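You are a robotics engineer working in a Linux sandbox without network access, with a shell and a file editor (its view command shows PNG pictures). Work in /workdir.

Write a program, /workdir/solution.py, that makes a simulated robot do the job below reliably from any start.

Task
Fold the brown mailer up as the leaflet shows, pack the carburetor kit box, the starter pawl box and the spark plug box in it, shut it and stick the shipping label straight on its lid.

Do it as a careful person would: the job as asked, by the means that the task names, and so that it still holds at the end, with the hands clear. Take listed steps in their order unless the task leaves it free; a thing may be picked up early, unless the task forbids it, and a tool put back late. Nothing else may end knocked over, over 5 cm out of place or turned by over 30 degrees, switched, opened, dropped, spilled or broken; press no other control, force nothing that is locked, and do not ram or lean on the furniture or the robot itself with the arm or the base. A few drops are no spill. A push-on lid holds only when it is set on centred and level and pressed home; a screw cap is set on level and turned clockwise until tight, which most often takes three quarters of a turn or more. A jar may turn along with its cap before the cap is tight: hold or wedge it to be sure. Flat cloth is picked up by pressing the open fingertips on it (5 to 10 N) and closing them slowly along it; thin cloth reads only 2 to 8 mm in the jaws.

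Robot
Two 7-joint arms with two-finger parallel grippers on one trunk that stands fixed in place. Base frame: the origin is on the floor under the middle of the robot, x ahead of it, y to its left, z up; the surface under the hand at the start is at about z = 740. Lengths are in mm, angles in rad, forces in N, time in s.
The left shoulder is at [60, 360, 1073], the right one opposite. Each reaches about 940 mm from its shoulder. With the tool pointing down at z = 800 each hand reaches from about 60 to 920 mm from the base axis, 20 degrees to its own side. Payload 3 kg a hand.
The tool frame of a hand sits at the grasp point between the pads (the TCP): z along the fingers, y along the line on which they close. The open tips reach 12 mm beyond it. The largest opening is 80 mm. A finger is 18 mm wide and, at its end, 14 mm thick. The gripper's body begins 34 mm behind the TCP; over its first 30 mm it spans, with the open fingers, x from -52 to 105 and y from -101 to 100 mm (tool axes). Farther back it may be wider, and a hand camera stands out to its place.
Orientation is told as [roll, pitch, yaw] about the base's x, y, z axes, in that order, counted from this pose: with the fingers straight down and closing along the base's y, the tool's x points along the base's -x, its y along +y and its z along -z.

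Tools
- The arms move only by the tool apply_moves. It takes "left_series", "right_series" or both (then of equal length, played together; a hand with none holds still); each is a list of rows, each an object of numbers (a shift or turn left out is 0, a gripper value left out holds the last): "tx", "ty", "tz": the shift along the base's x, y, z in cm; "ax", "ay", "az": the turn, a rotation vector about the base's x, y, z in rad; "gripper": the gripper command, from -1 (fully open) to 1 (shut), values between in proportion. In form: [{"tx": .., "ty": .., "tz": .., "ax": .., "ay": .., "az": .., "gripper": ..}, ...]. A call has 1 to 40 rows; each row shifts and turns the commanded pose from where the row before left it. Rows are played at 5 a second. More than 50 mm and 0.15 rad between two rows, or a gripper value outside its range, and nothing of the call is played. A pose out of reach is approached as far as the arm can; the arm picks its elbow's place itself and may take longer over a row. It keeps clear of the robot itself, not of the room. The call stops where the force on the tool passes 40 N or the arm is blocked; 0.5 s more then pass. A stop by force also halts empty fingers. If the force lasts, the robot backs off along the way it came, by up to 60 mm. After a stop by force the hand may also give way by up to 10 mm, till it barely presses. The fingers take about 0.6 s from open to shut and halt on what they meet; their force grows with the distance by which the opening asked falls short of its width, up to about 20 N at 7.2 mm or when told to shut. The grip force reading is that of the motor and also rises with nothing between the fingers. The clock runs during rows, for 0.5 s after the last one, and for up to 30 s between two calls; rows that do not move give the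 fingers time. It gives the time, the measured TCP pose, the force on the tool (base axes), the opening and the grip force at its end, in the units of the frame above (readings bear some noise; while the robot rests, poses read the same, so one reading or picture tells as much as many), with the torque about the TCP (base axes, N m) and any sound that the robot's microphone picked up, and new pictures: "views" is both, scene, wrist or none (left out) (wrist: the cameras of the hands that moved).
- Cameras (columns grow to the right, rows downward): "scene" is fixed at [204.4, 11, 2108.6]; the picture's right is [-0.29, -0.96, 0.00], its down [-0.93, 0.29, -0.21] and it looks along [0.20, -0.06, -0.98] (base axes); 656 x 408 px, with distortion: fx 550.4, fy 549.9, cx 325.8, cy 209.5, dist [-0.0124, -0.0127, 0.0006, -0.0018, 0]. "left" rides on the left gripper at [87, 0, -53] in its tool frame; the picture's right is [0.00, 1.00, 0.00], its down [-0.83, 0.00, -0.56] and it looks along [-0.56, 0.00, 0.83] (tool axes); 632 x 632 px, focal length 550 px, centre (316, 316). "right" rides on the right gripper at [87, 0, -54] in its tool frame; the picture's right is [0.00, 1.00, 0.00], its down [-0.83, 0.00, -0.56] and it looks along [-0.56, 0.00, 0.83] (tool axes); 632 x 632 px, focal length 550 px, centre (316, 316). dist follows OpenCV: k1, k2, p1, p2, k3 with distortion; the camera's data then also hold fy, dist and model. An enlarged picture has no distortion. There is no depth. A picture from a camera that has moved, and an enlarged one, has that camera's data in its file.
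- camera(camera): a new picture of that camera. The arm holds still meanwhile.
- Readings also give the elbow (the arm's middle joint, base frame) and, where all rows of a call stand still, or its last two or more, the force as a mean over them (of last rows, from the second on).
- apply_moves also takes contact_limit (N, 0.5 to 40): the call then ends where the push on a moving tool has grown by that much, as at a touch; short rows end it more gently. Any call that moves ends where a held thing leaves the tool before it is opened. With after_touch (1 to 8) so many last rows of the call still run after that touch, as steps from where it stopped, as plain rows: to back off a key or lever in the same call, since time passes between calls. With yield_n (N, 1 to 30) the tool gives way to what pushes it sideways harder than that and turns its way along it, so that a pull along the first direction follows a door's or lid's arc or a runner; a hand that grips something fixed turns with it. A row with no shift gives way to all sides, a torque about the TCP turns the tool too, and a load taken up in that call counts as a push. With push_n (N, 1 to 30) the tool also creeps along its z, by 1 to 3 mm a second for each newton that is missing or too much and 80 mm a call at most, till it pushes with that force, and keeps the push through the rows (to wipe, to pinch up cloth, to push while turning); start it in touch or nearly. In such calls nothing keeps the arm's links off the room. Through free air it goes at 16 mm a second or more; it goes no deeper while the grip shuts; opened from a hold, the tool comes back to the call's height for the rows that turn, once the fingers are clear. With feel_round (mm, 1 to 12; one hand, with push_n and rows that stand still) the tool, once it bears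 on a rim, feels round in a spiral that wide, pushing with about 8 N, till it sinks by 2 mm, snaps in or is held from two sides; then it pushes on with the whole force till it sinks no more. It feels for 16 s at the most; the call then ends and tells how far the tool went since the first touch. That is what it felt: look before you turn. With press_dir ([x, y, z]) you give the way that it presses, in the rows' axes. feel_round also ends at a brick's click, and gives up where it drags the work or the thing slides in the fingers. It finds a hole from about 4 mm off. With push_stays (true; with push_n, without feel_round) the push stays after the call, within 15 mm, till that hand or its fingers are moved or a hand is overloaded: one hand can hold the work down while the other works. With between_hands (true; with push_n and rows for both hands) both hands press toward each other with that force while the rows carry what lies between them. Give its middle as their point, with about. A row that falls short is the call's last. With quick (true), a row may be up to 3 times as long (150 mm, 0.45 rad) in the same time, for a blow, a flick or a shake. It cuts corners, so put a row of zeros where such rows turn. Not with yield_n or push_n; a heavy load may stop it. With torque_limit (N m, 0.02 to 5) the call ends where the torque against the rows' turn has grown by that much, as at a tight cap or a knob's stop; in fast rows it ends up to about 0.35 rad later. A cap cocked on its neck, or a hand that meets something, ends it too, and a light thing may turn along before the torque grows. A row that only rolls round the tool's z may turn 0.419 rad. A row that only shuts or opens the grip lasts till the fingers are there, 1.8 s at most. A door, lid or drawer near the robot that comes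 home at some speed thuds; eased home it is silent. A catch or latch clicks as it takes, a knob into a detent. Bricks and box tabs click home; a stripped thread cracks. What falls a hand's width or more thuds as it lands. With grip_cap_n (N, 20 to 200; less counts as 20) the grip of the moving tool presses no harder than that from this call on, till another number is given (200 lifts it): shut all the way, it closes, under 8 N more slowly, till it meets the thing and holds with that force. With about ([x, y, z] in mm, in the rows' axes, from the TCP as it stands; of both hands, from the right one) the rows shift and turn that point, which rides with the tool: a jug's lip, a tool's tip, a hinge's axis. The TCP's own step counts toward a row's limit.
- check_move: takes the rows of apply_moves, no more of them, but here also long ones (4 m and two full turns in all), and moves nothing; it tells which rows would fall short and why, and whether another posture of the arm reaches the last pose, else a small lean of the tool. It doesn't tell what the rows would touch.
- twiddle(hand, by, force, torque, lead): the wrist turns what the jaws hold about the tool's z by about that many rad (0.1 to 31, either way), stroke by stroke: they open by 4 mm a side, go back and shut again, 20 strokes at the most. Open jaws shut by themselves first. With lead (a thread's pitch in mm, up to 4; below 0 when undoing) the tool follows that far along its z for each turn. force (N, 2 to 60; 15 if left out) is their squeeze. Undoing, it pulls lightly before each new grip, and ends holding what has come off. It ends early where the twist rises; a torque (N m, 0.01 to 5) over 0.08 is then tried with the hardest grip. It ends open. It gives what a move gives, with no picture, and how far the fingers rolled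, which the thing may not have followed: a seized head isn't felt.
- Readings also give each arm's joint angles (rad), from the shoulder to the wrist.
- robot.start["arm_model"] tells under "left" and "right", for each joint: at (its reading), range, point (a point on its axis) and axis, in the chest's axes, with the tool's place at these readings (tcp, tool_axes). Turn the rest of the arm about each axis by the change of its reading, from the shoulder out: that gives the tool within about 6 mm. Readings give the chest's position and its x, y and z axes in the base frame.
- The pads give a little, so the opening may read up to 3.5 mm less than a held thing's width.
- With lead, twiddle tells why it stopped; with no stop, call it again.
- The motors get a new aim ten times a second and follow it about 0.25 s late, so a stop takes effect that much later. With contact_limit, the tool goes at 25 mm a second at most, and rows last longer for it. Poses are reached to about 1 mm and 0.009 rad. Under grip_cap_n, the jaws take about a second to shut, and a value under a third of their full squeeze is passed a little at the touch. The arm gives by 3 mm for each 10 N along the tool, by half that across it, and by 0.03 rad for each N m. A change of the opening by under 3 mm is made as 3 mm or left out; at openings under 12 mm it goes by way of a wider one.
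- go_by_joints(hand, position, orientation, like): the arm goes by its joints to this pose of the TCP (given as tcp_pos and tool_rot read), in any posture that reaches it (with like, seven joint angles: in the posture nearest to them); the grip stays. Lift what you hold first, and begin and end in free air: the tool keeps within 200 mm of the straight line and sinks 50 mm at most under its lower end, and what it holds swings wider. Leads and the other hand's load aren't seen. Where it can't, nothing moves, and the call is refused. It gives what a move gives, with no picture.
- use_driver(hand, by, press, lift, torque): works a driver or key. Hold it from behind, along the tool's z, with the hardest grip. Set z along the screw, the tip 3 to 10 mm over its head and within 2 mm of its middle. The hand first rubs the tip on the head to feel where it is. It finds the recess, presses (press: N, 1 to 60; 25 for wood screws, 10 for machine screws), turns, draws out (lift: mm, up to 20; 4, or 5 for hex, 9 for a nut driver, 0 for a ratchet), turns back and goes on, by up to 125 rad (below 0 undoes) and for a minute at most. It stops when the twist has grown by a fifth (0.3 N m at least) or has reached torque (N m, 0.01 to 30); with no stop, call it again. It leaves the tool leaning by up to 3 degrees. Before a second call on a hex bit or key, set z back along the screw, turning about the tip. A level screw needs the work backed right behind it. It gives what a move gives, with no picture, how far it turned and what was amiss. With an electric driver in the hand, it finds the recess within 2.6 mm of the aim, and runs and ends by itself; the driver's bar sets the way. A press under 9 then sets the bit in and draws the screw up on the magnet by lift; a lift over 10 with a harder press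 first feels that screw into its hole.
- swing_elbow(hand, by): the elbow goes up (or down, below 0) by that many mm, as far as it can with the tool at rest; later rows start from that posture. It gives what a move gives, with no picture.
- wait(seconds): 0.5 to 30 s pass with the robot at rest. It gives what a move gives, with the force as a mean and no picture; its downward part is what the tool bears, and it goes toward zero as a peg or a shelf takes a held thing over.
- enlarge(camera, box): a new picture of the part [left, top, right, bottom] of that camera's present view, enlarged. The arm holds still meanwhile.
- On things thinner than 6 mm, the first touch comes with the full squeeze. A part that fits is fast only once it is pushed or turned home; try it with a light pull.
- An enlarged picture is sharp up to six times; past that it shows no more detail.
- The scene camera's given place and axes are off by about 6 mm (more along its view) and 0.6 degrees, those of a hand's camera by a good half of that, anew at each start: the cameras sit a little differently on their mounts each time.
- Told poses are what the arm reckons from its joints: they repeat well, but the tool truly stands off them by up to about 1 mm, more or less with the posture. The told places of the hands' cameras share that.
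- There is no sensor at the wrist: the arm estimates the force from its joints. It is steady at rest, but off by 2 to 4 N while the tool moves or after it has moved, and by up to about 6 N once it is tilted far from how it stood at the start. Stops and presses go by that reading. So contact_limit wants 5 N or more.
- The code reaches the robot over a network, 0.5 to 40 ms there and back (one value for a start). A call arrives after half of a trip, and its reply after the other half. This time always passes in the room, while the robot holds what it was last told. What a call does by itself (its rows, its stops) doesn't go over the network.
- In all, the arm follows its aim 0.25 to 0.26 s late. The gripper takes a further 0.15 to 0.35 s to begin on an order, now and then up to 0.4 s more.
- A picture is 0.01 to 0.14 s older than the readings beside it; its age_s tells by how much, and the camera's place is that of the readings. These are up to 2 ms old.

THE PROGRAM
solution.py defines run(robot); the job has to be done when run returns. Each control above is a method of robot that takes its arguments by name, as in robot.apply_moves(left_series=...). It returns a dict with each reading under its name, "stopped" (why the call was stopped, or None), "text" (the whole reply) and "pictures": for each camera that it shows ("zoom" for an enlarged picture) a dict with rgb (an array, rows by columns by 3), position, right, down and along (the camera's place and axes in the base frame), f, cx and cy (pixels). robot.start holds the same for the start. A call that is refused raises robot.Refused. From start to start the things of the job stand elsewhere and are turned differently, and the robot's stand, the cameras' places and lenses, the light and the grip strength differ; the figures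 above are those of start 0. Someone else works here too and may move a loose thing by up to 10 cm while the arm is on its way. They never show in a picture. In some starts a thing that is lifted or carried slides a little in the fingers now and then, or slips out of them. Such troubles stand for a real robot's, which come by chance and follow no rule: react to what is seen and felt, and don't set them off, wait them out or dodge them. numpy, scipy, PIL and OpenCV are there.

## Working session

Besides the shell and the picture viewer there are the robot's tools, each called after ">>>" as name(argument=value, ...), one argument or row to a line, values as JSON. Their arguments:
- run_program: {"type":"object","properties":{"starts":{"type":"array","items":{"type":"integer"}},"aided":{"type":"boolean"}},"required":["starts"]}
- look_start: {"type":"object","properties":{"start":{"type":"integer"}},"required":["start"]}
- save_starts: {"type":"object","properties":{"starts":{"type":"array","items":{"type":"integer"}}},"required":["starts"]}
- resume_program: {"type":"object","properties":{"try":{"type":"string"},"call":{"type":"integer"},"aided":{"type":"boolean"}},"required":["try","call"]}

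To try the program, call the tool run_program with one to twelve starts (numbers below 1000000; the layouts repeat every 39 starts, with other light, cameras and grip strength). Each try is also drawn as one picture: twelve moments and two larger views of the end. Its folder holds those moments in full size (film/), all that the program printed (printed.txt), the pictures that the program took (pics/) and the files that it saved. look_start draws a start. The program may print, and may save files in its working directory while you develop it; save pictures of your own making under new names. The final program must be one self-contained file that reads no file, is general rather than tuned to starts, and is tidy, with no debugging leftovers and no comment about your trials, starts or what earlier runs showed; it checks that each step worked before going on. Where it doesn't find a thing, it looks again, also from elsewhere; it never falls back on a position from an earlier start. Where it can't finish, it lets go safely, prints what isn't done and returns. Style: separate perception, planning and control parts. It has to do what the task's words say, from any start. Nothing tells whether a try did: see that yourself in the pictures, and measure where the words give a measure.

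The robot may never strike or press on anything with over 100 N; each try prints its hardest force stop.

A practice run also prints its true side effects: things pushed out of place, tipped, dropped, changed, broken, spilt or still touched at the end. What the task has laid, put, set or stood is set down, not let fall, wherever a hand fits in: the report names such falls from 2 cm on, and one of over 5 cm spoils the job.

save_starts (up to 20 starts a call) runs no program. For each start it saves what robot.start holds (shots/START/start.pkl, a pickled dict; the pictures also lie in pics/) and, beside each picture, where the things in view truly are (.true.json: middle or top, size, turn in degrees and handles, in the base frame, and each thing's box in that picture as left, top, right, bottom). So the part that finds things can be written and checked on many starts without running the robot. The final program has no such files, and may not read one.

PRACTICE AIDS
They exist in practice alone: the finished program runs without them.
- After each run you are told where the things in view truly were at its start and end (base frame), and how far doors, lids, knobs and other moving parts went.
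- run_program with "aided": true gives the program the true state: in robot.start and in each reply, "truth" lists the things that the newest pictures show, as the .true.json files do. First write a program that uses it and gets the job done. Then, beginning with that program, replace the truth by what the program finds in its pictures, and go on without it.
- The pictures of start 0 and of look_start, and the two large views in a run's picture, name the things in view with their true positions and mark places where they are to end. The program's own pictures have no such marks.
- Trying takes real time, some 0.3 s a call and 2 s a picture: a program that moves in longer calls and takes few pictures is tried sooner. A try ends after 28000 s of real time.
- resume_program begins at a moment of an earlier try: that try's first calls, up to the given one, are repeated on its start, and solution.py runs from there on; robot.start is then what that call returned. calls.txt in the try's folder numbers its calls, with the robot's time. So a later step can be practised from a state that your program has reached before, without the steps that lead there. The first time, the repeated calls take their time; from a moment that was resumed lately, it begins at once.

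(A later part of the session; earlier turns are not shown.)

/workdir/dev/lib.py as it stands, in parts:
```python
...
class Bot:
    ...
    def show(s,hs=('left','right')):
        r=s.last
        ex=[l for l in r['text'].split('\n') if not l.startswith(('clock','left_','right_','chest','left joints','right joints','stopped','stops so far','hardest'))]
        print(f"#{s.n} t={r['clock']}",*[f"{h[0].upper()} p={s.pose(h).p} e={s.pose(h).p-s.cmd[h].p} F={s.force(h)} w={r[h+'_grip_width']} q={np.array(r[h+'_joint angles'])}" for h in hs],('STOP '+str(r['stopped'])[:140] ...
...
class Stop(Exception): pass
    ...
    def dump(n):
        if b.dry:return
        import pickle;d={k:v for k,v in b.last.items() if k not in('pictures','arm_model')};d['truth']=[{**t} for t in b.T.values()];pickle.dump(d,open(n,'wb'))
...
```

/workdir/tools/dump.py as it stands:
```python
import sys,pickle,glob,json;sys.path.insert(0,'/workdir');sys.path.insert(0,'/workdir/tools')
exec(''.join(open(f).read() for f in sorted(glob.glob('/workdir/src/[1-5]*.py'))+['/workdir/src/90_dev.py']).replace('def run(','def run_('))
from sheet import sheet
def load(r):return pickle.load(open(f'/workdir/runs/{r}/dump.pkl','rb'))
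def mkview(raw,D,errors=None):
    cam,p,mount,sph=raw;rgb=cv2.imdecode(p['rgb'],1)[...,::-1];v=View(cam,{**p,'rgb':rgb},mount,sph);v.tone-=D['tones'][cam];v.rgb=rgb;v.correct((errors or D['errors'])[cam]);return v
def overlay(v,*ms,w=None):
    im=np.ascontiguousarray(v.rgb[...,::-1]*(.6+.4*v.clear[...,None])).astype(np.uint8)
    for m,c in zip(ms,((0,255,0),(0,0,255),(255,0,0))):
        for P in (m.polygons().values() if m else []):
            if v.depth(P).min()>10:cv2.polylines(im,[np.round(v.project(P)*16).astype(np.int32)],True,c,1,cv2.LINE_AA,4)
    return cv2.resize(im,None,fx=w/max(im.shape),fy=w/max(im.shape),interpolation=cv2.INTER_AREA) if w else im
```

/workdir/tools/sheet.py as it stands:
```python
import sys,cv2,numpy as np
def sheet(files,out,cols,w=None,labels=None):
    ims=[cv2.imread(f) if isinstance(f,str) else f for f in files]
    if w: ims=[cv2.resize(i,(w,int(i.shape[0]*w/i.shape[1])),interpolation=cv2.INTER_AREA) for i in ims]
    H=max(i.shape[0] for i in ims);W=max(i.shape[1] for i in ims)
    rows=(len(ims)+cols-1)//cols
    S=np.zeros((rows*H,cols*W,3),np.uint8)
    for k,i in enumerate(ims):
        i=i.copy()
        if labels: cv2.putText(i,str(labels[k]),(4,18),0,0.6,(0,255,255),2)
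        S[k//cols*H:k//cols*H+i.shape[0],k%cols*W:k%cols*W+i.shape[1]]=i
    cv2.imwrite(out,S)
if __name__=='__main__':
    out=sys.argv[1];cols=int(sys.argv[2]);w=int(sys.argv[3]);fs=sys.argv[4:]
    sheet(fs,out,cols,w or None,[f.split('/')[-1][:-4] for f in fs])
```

View /workdir/v/show.png

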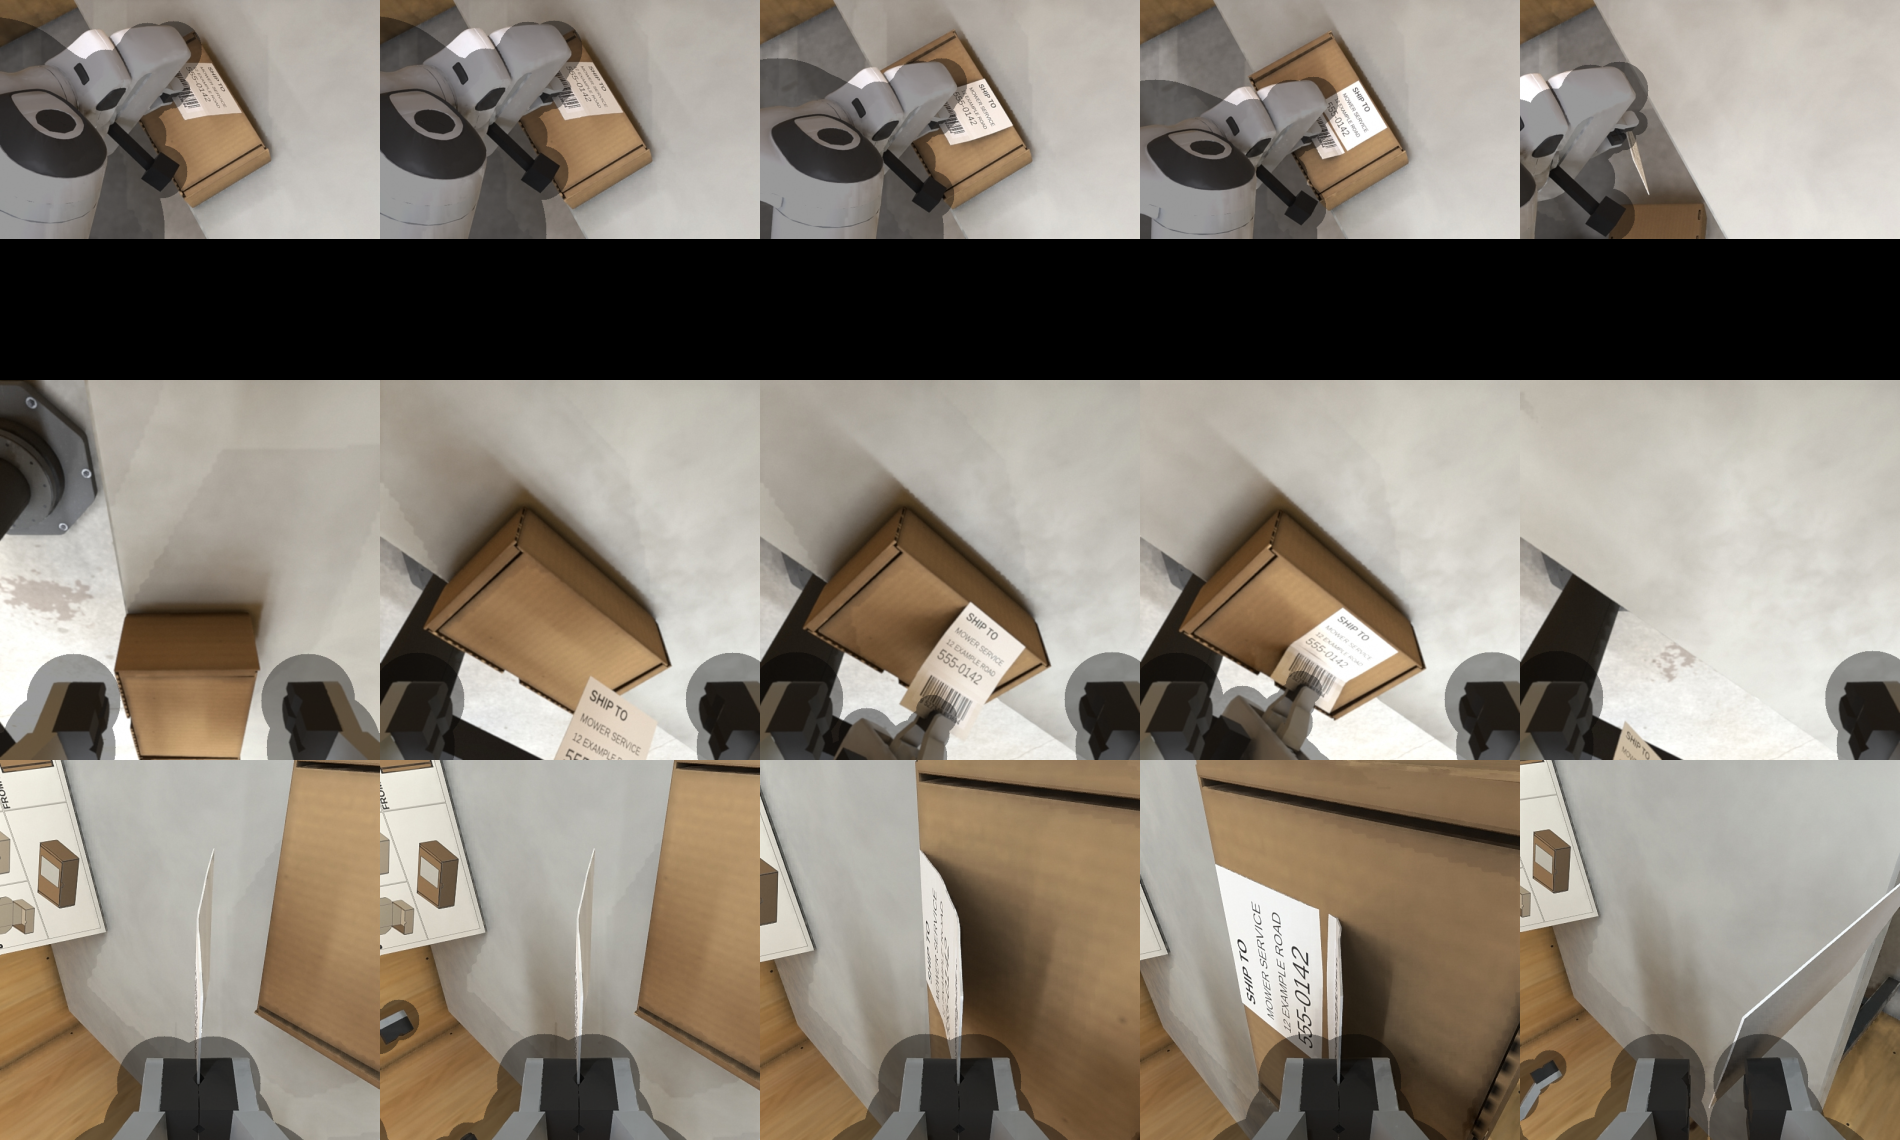

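```bash
cd /workdir; python3 - <<'E'
import sys;sys.path.insert(0,'/workdir/tools')
from dump import *
np.set_printoptions(precision=2)
for s in (14,7,19,32,24,34):
    D=load(f'071_start{s}');print(s)
    T=[t for t in D['trace'] if t['at'] and any('stick_label' in a for a in t['at']) and 'right_joint angles' in t]
    k=[i for i,t in enumerate(T) if t['at'][0].startswith('pick_label')]
    k=[i for i in k if i<14][-1]
    for t in T[k-1:k+4]:print('  ',t['n'],t['call'][:8],t['at'][0],np.array(t['right_tcp_pos']).round(),np.array(t['right_tool_rot']),np.array(t['right_joint angles']))
import pickle
m=pickle.load(open('shots/0/start.pkl','rb'))['arm_model']['right'];print(np.array(m['range']).T)
E
for s in 2 7 19 23 25; do echo == $s; awk '/ --- 2/{exit} {print}' runs/071_start$s/log.txt | sed 's/(the readings are.*//' | cut -c1-150; done
```

```text
14
   543 apply_mo pick_label:2171 [ 452. -354.  978.] [-0.33 -0.03  1.89] [-2.6   0.03  2.49  2.33 -2.88 -0.57  0.94]
   544 apply_mo pick_label:2171 [ 452. -354.  978.] [-0.33 -0.03  1.89] [-2.6   0.03  2.49  2.33 -2.88 -0.57  0.94]
   556 apply_mo pick_label:2171 [ 452. -354.  978.] [-0.33 -0.03  1.89] [-2.6   0.04  2.49  2.33 -2.88 -0.57  0.94]
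   557 apply_mo pick_label:2171 [ 452. -355.  978.] [-0.33 -0.03  1.89] [-2.6   0.03  2.48  2.33 -2.87 -0.57  0.93]
7
   580 apply_mo pick_label:2180 [ 632. -354.  835.] [-0.8   0.    1.93] [-1.21  0.99  1.01  2.13 -2.54  0.2  -0.1 ]
   581 apply_mo pick_label:2182 [ 663. -342.  954.] [-0.79  0.    1.93] [-1.    0.54  0.85  2.09 -2.05 -0.1  -0.21]
   585 apply_mo stick_label:2198 [ 621. -273.  974.] [-0.39 -0.03  1.86] [-1.32  0.65  1.45  2.31 -1.06  0.58 -1.01]
   586 go_by_jo stick_label:2198 [ 579. -204.  995.] [0.   0.   1.77] [-1.1   0.72  1.55  2.13 -0.81  1.15 -0.93]
   587 go_by_jo stick_label:2199 [ 524. -113.  978.] [-0.34  0.04  1.66] [-1.06  0.72  1.65  2.37 -1.26  0.95 -0.31]
19
   505 apply_mo pick_label:2180 [ 626. -388.  835.] [-0.81  0.    1.57] [-1.26  0.9   1.06  2.26 -2.57  0.48  0.25]
   506 apply_mo pick_label:2182 [ 656. -389.  954.] [-0.78 -0.    1.57] [-1.27  0.56  1.12  2.21 -2.08  0.24  0.01]
   509 go_by_jo stick_label:2198 [ 574. -243.  995.] [-0.    0.    1.57] [-1.23  0.72  1.59  2.18 -0.82  1.14 -0.77]
   510 go_by_jo stick_label:2199 [ 514. -133.  976.] [-0.39 -0.    1.56] [-1.17  0.75  1.71  2.45 -1.36  0.93 -0.15]
   511 go_by_jo stick_label:2199 [454. -24. 957.] [-0.79  0.    1.56] [-0.77  0.61  1.62  2.5  -1.78  1.06  0.49]
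32
   657 apply_mo pick_label:2180 [ 420. -415.  831.] [-0.68  0.    1.57] [-1.95  0.79  1.28  2.81 -2.67  0.47  0.13]
   658 apply_mo pick_label:2182 [ 452. -414.  954.] [-0.67  0.    1.57] [-2.47  0.44  1.99  2.77 -2.08  0.07 -0.08]
   661 go_by_jo stick_label:2198 [ 442. -272.  995.] [0.01 0.   1.56] [-1.76  0.82  2.02  2.61 -0.81  1.14 -0.71]
   662 go_by_jo stick_label:2199 [ 435. -166.  977.] [-0.34  0.    1.56] [-1.45  0.85  1.94  2.68 -1.29  1.   -0.16]
   663 go_by_jo stick_label:2199 [427. -60. 958.] [-0.67  0.    1.55] [-1.    0.66  1.79  2.61 -1.67  1.02  0.39]
24
   572 apply_mo pick_label:2180 [ 450. -405.  834.] [-0.81 -0.    1.97] [-1.98  1.18  1.09  2.66 -2.53  0.28 -0.69]
   573 apply_mo pick_label:2182 [ 477. -392.  954.] [-0.78  0.    1.97] [-2.07  0.76  1.5   2.71 -2.02  0.07 -0.72]
   576 go_by_jo stick_label:2198 [ 456. -240.  995.] [-0.    0.01  1.81] [-1.6   0.82  1.95  2.54 -0.85  1.15 -0.88]
   577 go_by_jo stick_label:2199 [ 442. -133.  977.] [-0.36  0.05  1.69] [-1.3   0.84  1.89  2.62 -1.34  1.02 -0.21]
   578 go_by_jo stick_label:2199 [426. -11. 956.] [-0.79  0.    1.57] [-0.74  0.61  1.66  2.52 -1.76  1.1   0.53]
34
   470 apply_mo pick_label:2180 [ 712. -366.  836.] [-0.8  0.   2. ] [-1.04  1.09  0.9   1.87 -2.09  0.07 -0.61]
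   471 apply_mo pick_label:2182 [ 738. -353.  954.] [-0.78  0.    2.  ] [-1.07  0.84  1.01  2.   -1.32  0.1  -1.17]
   474 go_by_jo stick_label:2198 [ 628. -224.  995.] [-0.    0.    1.84] [-0.99  0.77  1.44  1.98 -0.84  1.19 -1.06]
   475 go_by_jo stick_label:2199 [ 541. -121.  974.] [-0.41  0.04  1.7 ] [-1.07  0.74  1.61  2.37 -1.38  0.9  -0.3 ]
   476 go_by_jo stick_label:2199 [463. -29. 957.] [-0.79  0.    1.6 ] [-0.8   0.61  1.61  2.5  -1.82  1.    0.45]
[[-2.86 -1.73 -2.86  0.1  -2.86 -0.58 -3.65]
 [ 2.86  1.73  2.86  3.04  2.86  3.12  2.08]]
== 2
#0 0s --- 0 find the things
#29 42s --- 1 slide the blank to the table's edge
#33 46s REFUSED go_by_joints left [376.3 274.8 884.2] it found no way there; nothing moved
#42 58s ['go_round:1669'] STOP stopped (left hand): the held thing left the tool; the commanded pose is now the measured one
#42 58s FAILED stopped (left hand): the held thing left the tool; the commanded pose is now the measured one
#53 68s true 526.1 -13.1 -67.6  | miss [-0.  -0.1  0.4] {}
#53 68s --- 1 slide the blank to the table's edge
#58 74s REFUSED go_by_joints left [375.2 274.3 884.2] it found no way there; nothing moved
#87 108s true 526.1 -13.1 -67.6  | miss [ 0.2 -0.1  0.4] {}
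#94 116s true 413.0 -14.4 -88.4  | miss [ 0.2 -0.6  0.2] {}
#99 118s true 413.0 -14.4 -88.4  | miss [ 0.4 -0.7  0.2] {}
#106 125s true 406.0 -12.5 -90.1  | miss [ 0.3 -1.   0.4] {}
== 7
#0 0s --- 0 find the things
#30 41s --- 1 slide the blank to the table's edge
#43 59s ['go_round:1669'] STOP stopped (left hand): the held thing left the tool; the commanded pose is now the measured one
#43 59s FAILED stopped (left hand): the held thing left the tool; the commanded pose is now the measured one
#55 70s true 557.9 71.7 -111.7  | miss [-0.6  0.3 -0.2] {}
#55 70s --- 1 slide the blank to the table's edge
#83 105s ['set_down:1720'] STOP stopped in row 12 (left hand): the force on the tool changed by as much as was asked; the commanded pose now lies on t
#96 124s ['pick_box:1893'] STOP stopped in row 4 (left hand): the held thing left the tool; the commanded pose is now the measured one
#96 124s FAILED the fingers have lost their hold
#108 136s true 557.9 71.7 -111.7  | miss [-0.5  0.3 -0.2] {}
#108 136s --- 1 slide the blank to the table's edge
#121 157s ['set_down:1720'] STOP stopped in row 12 (left hand): the force on the tool changed by as much as was asked; the commanded pose now lies on 
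#131 170s true 557.9 71.7 -111.7  | miss [-0.5  0.4 -0.2] {}
#138 177s true 516.0 30.0 -95.1  | miss [-0.1  0.5 -0.3] {}
#143 179s true 516.0 30.0 -95.1  | miss [ 0.2  0.6 -0.3] {}
#150 186s true 516.0 29.0 -95.1  | miss [-0.2  0.4 -0.1] {}
#155 188s true 516.0 29.0 -95.1  | miss [-0.   0.3 -0.2] {}
#162 195s true 509.0 23.3 -92.2  | miss [-0.7  0.6  0. ] {}
== 19
#0 0s --- 0 find the things
#30 43s --- 1 slide the blank to the table's edge
#52 78s true 636.5 59.1 -177.7  | miss [ 0.8  0.3 -0.3] {}
#55 85s ['stroke:1844'] STOP stopped in row 14 (right hand): the force on the tool passed its limit at 40 N 
#55 85s FAILED stopped in row 14 (right hand): the force on the tool passed its limit at 40 N 
#67 98s true 547.3 32.5 -137.0  | miss [-0.2  0.3  0.2] {}
#67 98s --- 1 slide the blank to the table's edge
#74 107s true 546.9 33.0 -137.0  | miss [0.4 0.1 0.2] {}
#81 116s true 507.2 10.0 -99.7  | miss [ 0.1  0.4 -0. ] {}
#86 120s true 507.1 10.1 -99.8  | miss [0.3 0.1 0. ] {}
#93 127s true 508.9 8.2 -96.8  | miss [-0.4 -0.1  0.3] {}
#98 129s true 508.9 8.2 -96.8  | miss [-0.2  0.1  0.3] {}
#105 136s true 508.7 4.3 -93.3  | miss [-0.4  0.2  0.3] {}
== 23
#0 0s --- 0 find the things
#28 40s --- 1 slide the blank to the table's edge
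#60 92s true 489.2 164.3 -128.4  | miss [ 0.6  0.  -0.1] {}
#63 99s ['stroke:1844'] STOP stopped in row 15 (left hand): the force on the tool passed its limit at 40 N 
#63 99s FAILED stopped in row 15 (left hand): the force on the tool passed its limit at 40 N 
#76 115s true 413.2 26.5 -96.8  | miss [-0.1  0.5  0. ] {}
#76 115s --- 1 slide the blank to the table's edge
#84 124s true 413.0 26.2 -96.8  | miss [0.  0.4 0.1] {}
#91 131s true 404.0 1.7 -90.6  | miss [ 0.4  0.4 -0.1] {}
== 25
#0 0s --- 0 find the things
#28 40s --- 1 slide the blank to the table's edge
#50 71s true 660.3 -82.3 131.7  | miss [ 0.   0.2 -0. ] {}
#57 81s true 591.6 -3.2 -173.8  | miss [ 0.3 -0.3 -0.1] {}
#63 89s true 590.9 -3.1 -173.6  | miss [ 1.3 -0.4 -0.3] {}
#66 95s ['stroke:1844'] STOP stopped in row 8 (right hand): the force on the tool passed its limit at 40 N 
#66 95s FAILED stopped in row 8 (right hand): the force on the tool passed its limit at 40 N 
#78 108s true 560.8 8.7 -153.1  | miss [ 1.  -0.2 -0.2] {}
#78 108s --- 1 slide the blank to the table's edge
#85 115s true 560.7 8.8 -153.1  | miss [ 1.2 -0.5 -0.2] {}
#88 120s ['stroke:1844'] STOP stopped in row 5 (right hand): the force on the tool passed its limit at 40 N 
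#88 120s FAILED stopped in row 5 (right hand): the force on the tool passed its limit at 40 N 
#100 133s true 542.9 12.9 -140.2  | miss [ 0.9 -0.1 -0.3] {}
#100 133s --- 1 slide the blank to the table's edge
#108 142s true 543.1 13.1 -140.3  | miss [ 1.1 -0.3 -0.3] {}
#115 151s true 508.9 7.6 -97.5  | miss [ 1.4 -0.3  0.1] {}
#120 154s true 509.0 7.7 -97.5  | miss [ 1.5 -0.  -0. ] {}
#127 161s true 503.7 1.1 -91.7  | miss [ 1.   0.2 -0.2] {}
```

```bash
cd /workdir; cat > tools/tb.py <<'E'
"""python3 tools/tb.py run a b name : trace with the truth of a box/label"""
import sys,pickle,numpy as np
np.set_printoptions(precision=0,suppress=True,linewidth=250)
r,a,b=sys.argv[1],int(sys.argv[2]),int(sys.argv[3]);D=pickle.load(open(f'/workdir/runs/{r}/dump.pkl','rb'))
for t in D['trace']:
    if a<=t['n']<=b and (t['hands'] or '-c' in sys.argv):
        s=f"#{t['n']} {t.get('clock',0):.0f} {t['call'][:5]} {(t['at'] or [''])[0]}"
        for h in t['hands']:s+=f" |{h[0]} {np.array(t[h+'_tcp_pos'])} {np.degrees(t[h+'_tool_rot'])} F{np.array(t[h+'_wrist_force']).round(0)} w{t[h+'_grip_width']} g{t[h+'_grasp_force']}"
        for k,v in t['truth'].items():
            if len(sys.argv)>4 and sys.argv[4] in k:s+=f" <{np.array(v.get('centre',0))} {v.get('yaw',0):.0f}>"
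        print(s,*[n[:60] for n in t['notes']])
E
python3 tools/tb.py 071_start2 33 42 carb; python3 tools/tb.py 071_start7 38 43 box | cut -c1-150;python3 tools/tb.py 071_start7 93 96 box| cut -c1-150; python3 tools/tb.py 071_start19 52 56;python3 tools/tb.py 071_start25 63 67; python3 tools/tb.py 071_start25 85 88; python3 tools/tb.py 071_start23 60 63
```

```text
#34 48 apply go_round:1669 |l [376. 275. 885.] [  0.   0. -76.] F[0. 1. 1.] w66.0 g0.0 <[377. 276. 748.] -76>
#37 50 apply pick_box:1888 |l [375. 274. 788.] [  0.   0. -76.] F[-1.  0.  1.] w66.0 g0.0 <[377. 276. 748.] -76>
#38 52 apply pick_box:1889 |l [375. 274. 759.] [  0.   0. -76.] F[ 1. -1.  1.] w66.0 g0.0 <[377. 276. 748.] -76>
#39 54 apply pick_box:1890 |l [375. 274. 759.] [  0.   0. -76.] F[ 1. -1.  1.] w46.2 g22.2 <[375. 276. 749.] -76>
#40 56 apply pick_box:1893 |l [375. 274. 864.] [ -0.   0. -76.] F[-0. -0. -1.] w46.2 g22.0 <[374. 276. 854.] -76>
#41 57 go_by go_round:1669 |l [419. 354. 839.] [  0.   0. -76.] F[-0. -0. -0.] w46.2 g22.0 <[418. 356. 829.] -76>
#42 58 go_by go_round:1669 |l [435. 378. 836.] [  0.  -0. -76.] F[ 2.  0. -1.] w41.6 g0.1 <[423. 357. 748.] -76> STOP stopped (left hand): the held thing left the tool; the 
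#39 53 apply pick_box:1888 |l [809. 234. 788.] [ -0.   0. -64.] F[-1. -1.  1.] w58.0 g0.1 <[698. 345. 748.] 102> <[808. 236. 748.] -64> <[476. 302. 75
#40 55 apply pick_box:1889 |l [810. 234. 759.] [ -0.   0. -64.] F[-0. -2.  1.] w58.0 g0.1 <[698. 345. 748.] 102> <[808. 236. 748.] -64> <[476. 302. 75
#41 56 apply pick_box:1890 |l [810. 234. 760.] [ -0.   0. -64.] F[-0. -2.  1.] w40.3 g27.7 <[698. 345. 748.] 102> <[809. 236. 749.] -64> <[476. 302. 7
#42 58 apply pick_box:1893 |l [809. 235. 864.] [ -0.   0. -64.] F[-0. -3.  0.] w40.3 g28.2 <[698. 345. 748.] 102> <[809. 237. 853.] -64> <[476. 302. 7
#43 59 go_by go_round:1669 |l [778. 430. 822.] [ -0.  -0. -64.] F[-1. -2.  0.] w34.5 g0.0 <[698. 345. 748.] 102> <[783. 411. 748.] -63> <[476. 302. 75
#93 119 apply pick_box:1888 |l [476. 300. 792.] [ -0.   0. -23.] F[-0. -1.  1.] w40.0 g0.1 <[698. 345. 748.] 102> <[772. 442. 748.] -63> <[476. 302. 7
#94 121 apply pick_box:1889 |l [476. 300. 764.] [ -0.   0. -23.] F[-2. -2.  2.] w40.0 g0.1 <[698. 345. 748.] 102> <[772. 442. 748.] -63> <[476. 302. 7
#95 123 apply pick_box:1890 |l [476. 300. 764.] [ -0.   0. -23.] F[-2. -2.  2.] w22.9 g31.6 <[698. 345. 748.] 102> <[772. 442. 748.] -63> <[475. 301. 
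#96 124 apply pick_box:1893 |l [476. 300. 840.] [ -0.   0. -22.] F[ 0. -2.  1.] w13.9 g0.0 <[698. 345. 748.] 102> <[772. 442. 748.] -63> <[475. 304. 7
#53 80 apply stroke:1840 |l [713.  80. 768.] [  -0.    0. -133.] F[-1. -1.  1.] w0.0 g30.9 |r [ 536. -111.  768.] [-0.  0. 47.] F[1. 0. 0.] w0.0 g28.4
#54 82 apply stroke:1842 |l [712.  79. 755.] [  -0.    0. -133.] F[-2.  0.  7.] w0.0 g31.1 |r [ 536. -111.  755.] [-0.  0. 47.] F[-1. -1.  9.] w0.0 g28.6
#55 85 apply stroke:1844 |l [576.  95. 756.] [  0.  -0. -84.] F[-1. -1.  1.] w0.0 g30.5 |r [ 604. -164.  755.] [ 0.  0. 96.] F[1. 0. 0.] w8.4 g0.1 STOP stopped in row 14 (right hand): the force on the tool p
#56 87 apply let_go:1749 |r [ 604. -164.  755.] [ 0.  0. 96.] F[ 1. -0.  0.] w32.0 g0.1
#64 91 apply stroke:1840 |l [666.  21. 768.] [   0.   -0. -129.] F[-0.  0.  0.] w0.0 g27.1 |r [ 504. -181.  768.] [-0.  0. 51.] F[ 0. -1.  0.] w0.0 g31.1
#65 93 apply stroke:1842 |l [667.  22. 755.] [   0.   -0. -129.] F[-3.  2.  8.] w0.0 g27.0 |r [ 504. -181.  755.] [-0.  0. 51.] F[-2. -4.  8.] w0.0 g30.7
#66 95 apply stroke:1844 |l [611.  61. 756.] [   0.   -0. -101.] F[-1.  1.  1.] w0.0 g26.5 |r [ 556. -193.  756.] [ 0.  0. 78.] F[ 0. -1. -1.] w9.9 g0.0 STOP stopped in row 8 (right hand): the force on the tool pa
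#67 97 apply let_go:1749 |r [ 556. -193.  756.] [ 0.  0. 78.] F[ 1. -2. -1.] w33.9 g0.1
#86 116 apply stroke:1840 |l [623.  58. 768.] [  -0.   -0. -109.] F[-1. -1.  2.] w0.0 g31.0 |r [ 541. -189.  768.] [ 0.  0. 72.] F[1. 1. 1.] w0.0 g31.1
#87 119 apply stroke:1842 |l [622.  58. 755.] [  -0.   -0. -109.] F[-0.  1.  1.] w0.0 g30.9 |r [ 541. -189.  756.] [ 0.  0. 72.] F[-2. -3.  8.] w0.0 g31.1
#88 120 apply stroke:1844 |l [588.  75. 756.] [  0.   0. -92.] F[-1.  1.  2.] w0.0 g30.7 |r [ 577. -184.  756.] [ 0.  0. 87.] F[ 0. -0. -0.] w1.2 g3.2 STOP stopped in row 5 (right hand): the force on the tool pa
#61 94 apply stroke:1840 |l [591. 245. 768.] [   0.   -0. -114.] F[ 0. -2.  0.] w0.0 g18.6 |r [485.   8. 768.] [-0.  0. 66.] F[2. 0. 2.] w0.0 g19.3
#62 96 apply stroke:1842 |l [591. 245. 755.] [   0.    0. -114.] F[-3. -0.  9.] w0.0 g18.9 |r [485.   7. 755.] [-0.  0. 66.] F[ 2. -2.  3.] w0.0 g18.9
#63 99 apply stroke:1844 |l [442. 137. 756.] [  0.   0. -78.] F[ 0. -2. -1.] w9.7 g0.5 |r [ 496. -118.  755.] [  0.  -0. 102.] F[ 1. -2.  2.] w0.0 g18.5 STOP stopped in row 15 (left hand): the force on the tool pa
```

```bash
cd /workdir; awk '/ --- 11/{p=1} p' runs/071_start23/log.txt | sed 's/(the readings are.*//;s/front=.*|//' | cut -c1-150; awk '/ --- 11/{p=1} / --- 12/{exit} p' runs/071_start32/log.txt | sed 's/(the readings are.*//;s/front=.*|//' | cut -c1-150
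```

```text
#317 545s --- 11 pack the carburetor kit box
#323 551s true 408.3 -3.0 -92.3  miss [-0.   1.3 -0.2] {'Ltop': 8, 'Linner': -8}
#332 565s true 419.0 -42.0 -90.6  miss [ 0.7  1.3 -0.4] {'Rinner': -3, 'Ltop': 8}
#352 588s true 419.3 -42.5 -90.6  miss [ 0.2  1.7 -0.2] {'Louter': 3, 'Ltop': 7, 'Linner': -9}
#353 590s ['set_down:1720'] STOP stopped in row 9 (left hand): the held thing left the tool; the commanded pose is now the measured one
#353 590s FAILED the fingers have lost their hold
#368 606s true 419.0 -42.0 -90.6  miss [ 0.9  1.4 -0.5] {'Ltop': 8, 'Linner': -8}
#368 606s --- 11 pack the carburetor kit box
#368 606s --- 12 pack the starter pawl box
#382 629s ['go_round:1669'] heard: thud STOP stopped (left hand): the held thing left the tool; the commanded pose is now the measured one
#382 629s FAILED stopped (left hand): the held thing left the tool; the commanded pose is now the measured one
#395 642s true 419.0 -42.0 -90.6  miss [ 0.9  1.3 -0.5] {'Ltop': 8, 'Linner': -8}
#395 642s --- 12 pack the starter pawl box
#408 659s ['pick_box:1889'] STOP stopped in row 5 (left hand): the force on the tool changed by as much as was asked; the commanded pose now lies on t
#414 664s ['pick_box:1889'] STOP stopped in row 5 (left hand): the force on the tool changed by as much as was asked; the commanded pose now lies on t
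#420 670s ['pick_box:1889'] STOP stopped in row 5 (left hand): the force on the tool changed by as much as was asked; the commanded pose now lies on t
#427 676s ['pick_box:1889'] STOP stopped in row 5 (left hand): the force on the tool changed by as much as was asked; the commanded pose now lies on t
#433 681s ['pick_box:1889'] STOP stopped in row 5 (left hand): the force on the tool changed by as much as was asked; the commanded pose now lies on t
#434 683s FAILED the fingers do not get hold of the starter pawl box
#447 696s true 419.0 -42.0 -90.6  miss [ 1.   1.2 -0.5] {'Ltop': 8, 'Linner': -8}
#447 696s --- 12 pack the starter pawl box
#455 707s ['pick_box:1889'] STOP stopped in row 5 (left hand): the force on the tool changed by as much as was asked; the commanded pose now lies on t
#461 712s ['pick_box:1889'] STOP stopped in row 5 (left hand): the force on the tool changed by as much as was asked; the commanded pose now lies on t
#467 718s ['pick_box:1889'] STOP stopped in row 5 (left hand): the force on the tool changed by as much as was asked; the commanded pose now lies on t
#474 724s ['pick_box:1889'] STOP stopped in row 5 (left hand): the force on the tool changed by as much as was asked; the commanded pose now lies on t
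#480 729s ['pick_box:1889'] STOP stopped in row 5 (left hand): the force on the tool changed by as much as was asked; the commanded pose now lies on t
#481 731s FAILED the fingers do not get hold of the starter pawl box
#316 522s --- 11 pack the carburetor kit box
#322 528s true 482.3 69.5 -90.0  miss [-1.3 -0.7 -0.1] {'Ltop': 5, 'Linner': -5}
#331 543s true 436.0 -40.5 -91.1  miss [ 0.3 -0.8  0.2] {}
#373 606s FAILED the fingers do not get hold of the carburetor kit box
#387 619s true 436.0 -40.7 -91.1  miss [ 0.2 -0.5  0.2] {'Ltop': 4, 'Linner': -5}
#387 619s --- 11 pack the carburetor kit box
#429 684s FAILED the fingers do not get hold of the carburetor kit box
#442 696s true 436.0 -40.7 -91.1  miss [ 0.3 -0.4  0.1] {'Ltop': 4, 'Linner': -5}
#442 696s --- 11 pack the carburetor kit box
#493 769s true 436.3 -41.0 -91.1  miss [-0.4  1.   0.2] {'Ltop': 4, 'Linner': -6}
#498 777s true 436.3 -41.5 -91.1  miss [-0.3  1.3  0.1] {'Ltop': 4, 'Linner': -6}
```

```bash
cd /workdir; python3 tools/tb.py 071_start23 340 353 carb | cut -c1-150; python3 tools/tb.py 071_start23 374 415 pawl | cut -c1-150;  python3 tools/tb.py 071_start32 332 358 carb | cut -c1-150; python3 tools/tb.py 071_start32 470 490 carb | cut -c1-150; python3 - <<'E'
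import sys;sys.path.insert(0,'/workdir/tools')
from dump import *
ims=[]
for r,ns in (('071_start23',(405,406,411)),('071_start32',(337,338,345,346))):
    D=load(r);S=D['shots']
    for n in ns:
        m,v=min(S,key=lambda s:abs(s[0]-n));print(m,v[0]);im=overlay(mkview(v,D),w=450);c=np.zeros((450,450,3),np.uint8);c[:im.shape[0],:im.shape[1]]=im;ims.append(c)
ims.append(c*0)
cv2.imwrite('v/show.png',np.concatenate([np.concatenate(ims[:4],1),np.concatenate(ims[4:],1)]))
E
```

```text
#340 575 apply pick_box:1890 |l [652. 444. 759.] [  0.  -0. -86.] F[ 0. -2. -2.] w48.2 g22.9 <[652. 446. 749.] 95>
#341 577 apply pick_box:1893 |l [652. 443. 864.] [  0.  -0. -86.] F[ 0. -3. -2.] w48.2 g23.5 <[651. 445. 854.] 95>
#342 578 go_by go_round:1669 |l [592. 444. 864.] [  2.   3. -62.] F[ 0. -0. -2.] w48.2 g22.8 <[590. 446. 854.] 119>
#343 580 go_by go_round:1669 |l [531. 444. 863.] [  6.   4. -37.] F[-1. -0. -2.] w48.2 g23.3 <[529. 446. 853.] 143>
#344 581 go_by go_round:1669 |l [486. 443. 864.] [  9.   3. -19.] F[-0. -2. -1.] w48.2 g23.0 <[483. 446. 854.] 161>
#345 582 go_by go_round:1669 |l [440. 444. 864.] [12.  0. -1.] F[ 2. -2. -2.] w48.2 g22.6 <[438. 445. 854.] 179>
#346 583 go_by go_round:1669 |l [436. 335. 863.] [12.  0. -1.] F[-0. -1. -1.] w48.2 g23.7 <[434. 337. 853.] 179>
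#347 585 go_by go_round:1669 |l [432. 212. 863.] [12.  0. -1.] F[ 1. -1. -1.] w48.2 g23.0 <[430. 214. 853.] 179>
#348 586 go_by go_round:1669 |l [428. 105. 864.] [12. -0. -1.] F[ 0. -2. -1.] w48.2 g23.1 <[426. 107. 854.] 179>
#349 588 go_by go_round:1669 |l [425.  -4. 863.] [12. -0. -1.] F[-0. -1. -1.] w48.2 g22.6 <[422.  -1. 854.] 179>
#353 590 apply set_down:1720 |l [425.  -3. 823.] [12. -0. -1.] F[ 2. -2. -1.] w38.6 g0.0 <[422.   9. 751.] 179> STOP stopped in row 9 (left hand): the
#376 619 apply pick_box:1888 |l [674. 558. 787.] [ 0.  0. 74.] F[ 0. -2. -1.] w57.6 g0.0 <[672. 559. 748.] -105>
#377 621 apply pick_box:1889 |l [674. 557. 759.] [ 0.  0. 74.] F[-0. -2. -1.] w57.6 g0.1 <[672. 559. 748.] -105>
#378 623 apply pick_box:1890 |l [674. 557. 759.] [ 0. -0. 74.] F[-1. -1.  0.] w40.4 g23.1 <[674. 558. 749.] -105>
#379 624 apply pick_box:1893 |l [673. 558. 864.] [ 0.  0. 74.] F[ 1. -0. -3.] w40.4 g23.1 <[674. 558. 853.] -105>
#380 626 go_by go_round:1669 |l [611. 557. 863.] [-2.  3. 54.] F[-0. -0. -1.] w40.4 g23.0 <[612. 557. 853.] -126>
#381 628 go_by go_round:1669 |l [440. 558. 863.] [-12.   0.  -1.] F[ 0. -1. -1.] w40.4 g22.9 <[441. 555. 852.] 179>
#382 629 go_by go_round:1669 |l [448. 480. 865.] [-11.  -0.  -1.] F[ 1. -2.  0.] w33.7 g0.1 <[449. 485. 748.] -173> heard: thud STOP stopped (left han
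#383 630 apply let_go:1749 |l [447. 484. 864.] [-12.  -0.  -1.] F[ 1. -2. -2.] w57.8 g0.0 <[449. 485. 748.] -173>
#384 632 apply let_go:1751 |l [446. 498. 933.] [-12.  -0.  -1.] F[ 1. -1. -2.] w57.8 g0.1 <[449. 485. 748.] -173>
#385 634 apply let_go:1749 |r [ 487. -292.  927.] [ 0. -6. 90.] F[ 1. -1.  1.] w77.9 g0.1 <[449. 485. 748.] -173>
#386 635 apply withdraw:1756 |l [447. 498. 948.] [-12.  -0.  -1.] F[ 1.  0. -1.] w57.8 g0.1 <[449. 485. 748.] -173>
#387 637 go_by go_round:1669 |l [470. 498. 926.] [  0.  -6. -90.] F[ 0. -1. -2.] w57.8 g0.0 <[449. 485. 748.] -173>
#388 639 go_by go_round:1669 |l [470. 362. 927.] [  0.  -6. -90.] F[ 0. -2.  0.] w57.8 g0.1 <[449. 485. 748.] -173>
#389 640 go_by go_round:1669 |l [470. 211. 927.] [  0.  -6. -90.] F[ 0. -2. -1.] w57.8 g0.1 <[449. 485. 748.] -173>
#390 641 apply withdraw:1756 |r [ 487. -292.  942.] [ 0. -6. 90.] F[ 1. -2.  1.] w77.9 g0.1 <[449. 485. 748.] -173>
#391 642 go_by go_round:1669 |r [ 487. -292.  928.] [ 0. -6. 90.] F[ 0. -1.  1.] w77.9 g0.0 <[449. 485. 748.] -173>
#396 645 go_by go_round:1669 |l [470. 391. 927.] [  0.  -6. -90.] F[ 1. -0. -2.] w57.8 g0.0 <[449. 485. 748.] -173>
#397 646 go_by go_round:1669 |l [470. 558. 928.] [  0.  -6. -90.] F[ 0. -1. -2.] w57.8 g0.0 <[449. 485. 748.] -173>
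#398 650 go_by go_round:1669 |l [613. 558. 897.] [-2.  1. 26.] F[ 1. -3. -1.] w57.8 g0.0 <[449. 485. 748.] -173>
#399 652 go_by go_round:1669 |l [674. 558. 884.] [ 0.  0. 74.] F[-0. -0. -1.] w57.8 g0.1 <[449. 485. 748.] -173>
#402 653 go_by go_round:1669 |l [626. 558. 884.] [ 0. -0. 60.] F[-1.  1. -1.] w57.8 g0.0 <[449. 485. 748.] -173>
#403 655 go_by go_round:1669 |l [451. 558. 884.] [-0. -0.  7.] F[ 1. -0. -1.] w57.8 g0.0 <[449. 485. 748.] -173>
#404 656 go_by go_round:1669 |l [452. 484. 884.] [ 0. -0.  7.] F[-1. -1.  0.] w57.8 g0.1 <[449. 485. 748.] -173>
#407 658 apply pick_box:1888 |l [450. 483. 787.] [-0. -0.  7.] F[-0. -2. -1.] w57.8 g0.0 <[449. 485. 748.] -173>
#408 659 apply pick_box:1889 |l [450. 483. 774.] [-0. -0.  7.] F[-0. -2.  1.] w57.8 g0.0 <[449. 485. 748.] -173> STOP stopped in row 5 (left hand): th
#409 660 apply pick_box:1896 |l [449. 483. 873.] [-0. -0.  7.] F[ 0. -0. -0.] w57.8 g0.0 <[449. 485. 748.] -173>
#410 661 go_by find_box_again:1863 |l [450. 483. 884.] [-0. -0.  7.] F[ 1. -2. -1.] w57.8 g0.1 <[449. 485. 748.] -173>
#413 663 apply pick_box:1888 |l [450. 484. 787.] [-0.  0.  6.] F[ 1. -2. -1.] w57.8 g0.1 <[449. 485. 748.] -173>
#414 664 apply pick_box:1889 |l [450. 484. 774.] [-0. -0.  6.] F[ 0. -0.  2.] w57.8 g0.2 <[449. 485. 748.] -173> STOP stopped in row 5 (left hand): th
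#415 666 apply pick_box:1896 |l [450. 484. 874.] [-0. -0.  6.] F[ 1. -1. -2.] w57.8 g0.0 <[449. 485. 748.] -173>
#332 544 apply go_round:1669 |l [490. 322. 927.] [ -0.  -6. -90.] F[1. 1. 1.] w65.8 g0.0 <[755. 308. 748.] 87>
#333 546 go_by go_round:1669 |l [599. 322. 909.] [ -2.  -3. -53.] F[1. 1. 2.] w65.8 g0.1 <[755. 308. 748.] 87>
#334 548 go_by go_round:1669 |l [754. 322. 884.] [ 0. -0.  0.] F[1. 1. 1.] w65.8 g0.1 <[755. 308. 748.] 87>
#335 548 go_by go_round:1669 |l [754. 307. 884.] [0. 0. 0.] F[0. 1. 1.] w65.8 g0.1 <[755. 308. 748.] 87>
#338 550 apply draw_box:1874 |l [755. 306. 782.] [0. 0. 0.] F[1. 1. 1.] w0.0 g17.8 <[755. 308. 748.] 87>
#339 552 apply draw_box:1876 |l [755. 306. 772.] [0. 0. 0.] F[2. 1. 2.] w0.0 g17.6 <[755. 308. 748.] 87>
#340 554 apply draw_box:1877 |l [702. 305. 768.] [ 0. -0.  0.] F[ 2. -0.  4.] w0.0 g17.3 <[727. 306. 748.] 87>
#341 556 apply draw_box:1878 |l [702. 307. 876.] [ 0. -0.  0.] F[1. 2. 1.] w0.0 g17.0 <[727. 306. 748.] 87>
#342 557 apply find_box_again:1863 |l [702. 306. 876.] [-0. -0.  0.] F[1. 1. 2.] w66.6 g0.1 <[727. 306. 748.] 87>
#343 560 go_by find_box_again:1863 |l [702. 306. 885.] [ -0.   0. -93.] F[1. 0. 1.] w66.6 g0.1 <[727. 306. 748.] 87>
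#346 564 apply draw_box:1874 |l [725. 308. 781.] [0. 0. 0.] F[1. 1. 2.] w0.0 g18.4 <[727. 306. 748.] 87>
#347 566 apply draw_box:1876 |l [725. 308. 773.] [ 0.  0. -0.] F[1. 1. 2.] w0.0 g18.4 <[727. 306. 748.] 87>
#348 567 apply draw_box:1877 |l [703. 307. 769.] [0. 0. 0.] F[1. 0. 2.] w0.0 g18.2 <[727. 306. 748.] 87>
#349 569 apply draw_box:1878 |l [702. 307. 880.] [ 0.  0. -0.] F[ 0. -0.  0.] w0.0 g18.2 <[727. 306. 748.] 87>
#350 570 apply find_box_again:1863 |l [702. 307. 879.] [0. 0. 0.] F[ 0. -0.  0.] w65.8 g0.1 <[727. 306. 748.] 87>
#351 573 go_by find_box_again:1863 |l [702. 308. 884.] [  0.   0. -93.] F[1. 0. 1.] w65.8 g0.0 <[727. 306. 748.] 87>
#354 576 apply draw_box:1874 |l [725. 308. 782.] [-0.  0.  0.] F[2. 1. 2.] w0.0 g18.4 <[727. 306. 748.] 87>
#355 579 apply draw_box:1876 |l [724. 307. 771.] [-0.  0.  0.] F[1. 1. 1.] w0.0 g17.8 <[727. 306. 748.] 87>
#356 580 apply draw_box:1877 |l [703. 308. 768.] [-0.  0.  0.] F[0. 1. 3.] w0.0 g18.5 <[726. 306. 748.] 87>
#357 581 apply draw_box:1878 |l [703. 308. 877.] [-0.  0.  0.] F[1. 1. 2.] w0.0 g18.4 <[726. 306. 748.] 87>
#358 583 apply find_box_again:1863 |l [702. 307. 878.] [-0.  0.  0.] F[1. 1. 2.] w66.3 g0.2 <[726. 306. 748.] 87>
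#470 740 go_by find_box_again:1863 |l [703. 308. 884.] [ -0.   0. -92.] F[1. 1. 2.] w66.0 g0.0 <[725. 307. 748.] 87>
#473 744 apply draw_box:1874 |l [723. 308. 781.] [-0.  0.  0.] F[2. 1. 2.] w0.0 g17.9 <[725. 307. 748.] 87>
#474 746 apply draw_box:1876 |l [723. 308. 771.] [-0.  0.  0.] F[ 0. -0.  1.] w0.0 g18.3 <[725. 307. 748.] 87>
#475 747 apply draw_box:1877 |l [703. 308. 768.] [-0. -0.  0.] F[ 2. -0.  3.] w0.0 g17.8 <[718. 307. 748.] 87>
#476 749 apply draw_box:1878 |l [702. 309. 878.] [-0. -0.  0.] F[1. 0. 2.] w0.0 g17.7 <[718. 307. 748.] 87>
#477 750 apply find_box_again:1863 |l [702. 308. 877.] [-0.  0.  0.] F[1. 0. 2.] w65.8 g0.1 <[718. 307. 748.] 87>
#478 753 go_by find_box_again:1863 |l [702. 308. 884.] [ -0.   0. -93.] F[1. 0. 1.] w65.8 g0.0 <[718. 307. 748.] 87>
#481 755 apply pick_box:1888 |l [716. 308. 788.] [ -0.   0. -93.] F[ 1. -0.  1.] w59.8 g0.0 <[718. 307. 748.] 87>
#482 757 apply pick_box:1889 |l [715. 308. 759.] [ -0.   0. -93.] F[1. 0. 2.] w59.8 g0.0 <[718. 307. 748.] 87>
#483 758 apply pick_box:1890 |l [715. 308. 758.] [ -0.   0. -93.] F[1. 0. 2.] w48.4 g22.1 <[716. 307. 749.] 88>
#484 760 apply pick_box:1893 |l [715. 308. 864.] [  0.   0. -93.] F[1. 2. 1.] w48.4 g22.3 <[716. 306. 854.] 88>
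#485 762 go_by go_round:1669 |l [624. 308. 864.] [  2.   3. -62.] F[1. 0. 1.] w48.4 g21.8 <[625. 308. 854.] 118>
#486 763 go_by go_round:1669 |l [548. 308. 864.] [  6.   4. -37.] F[ 1. -0.  2.] w48.4 g21.9 <[550. 309. 853.] 143>
#487 764 go_by go_round:1669 |l [502. 309. 864.] [  9.   3. -21.] F[2. 1. 1.] w48.4 g22.1 <[504. 310. 853.] 159>
#488 766 go_by go_round:1669 |l [440. 309. 864.] [12. -0. -1.] F[ 2. -0.  1.] w48.4 g22.2 <[443. 311. 853.] 179>
#489 767 go_by go_round:1669 |l [441. 153. 863.] [12.  0. -1.] F[1. 1. 2.] w48.4 g22.5 <[443. 155. 853.] 179>
#490 769 go_by go_round:1669 |l [442.  -4. 864.] [12.  0. -1.] F[1. 2. 1.] w48.4 g21.9 <[444.  -2. 854.] 179>
405 left
406 scene
411 left
337 scene
337 scene
345 scene
345 scene
```

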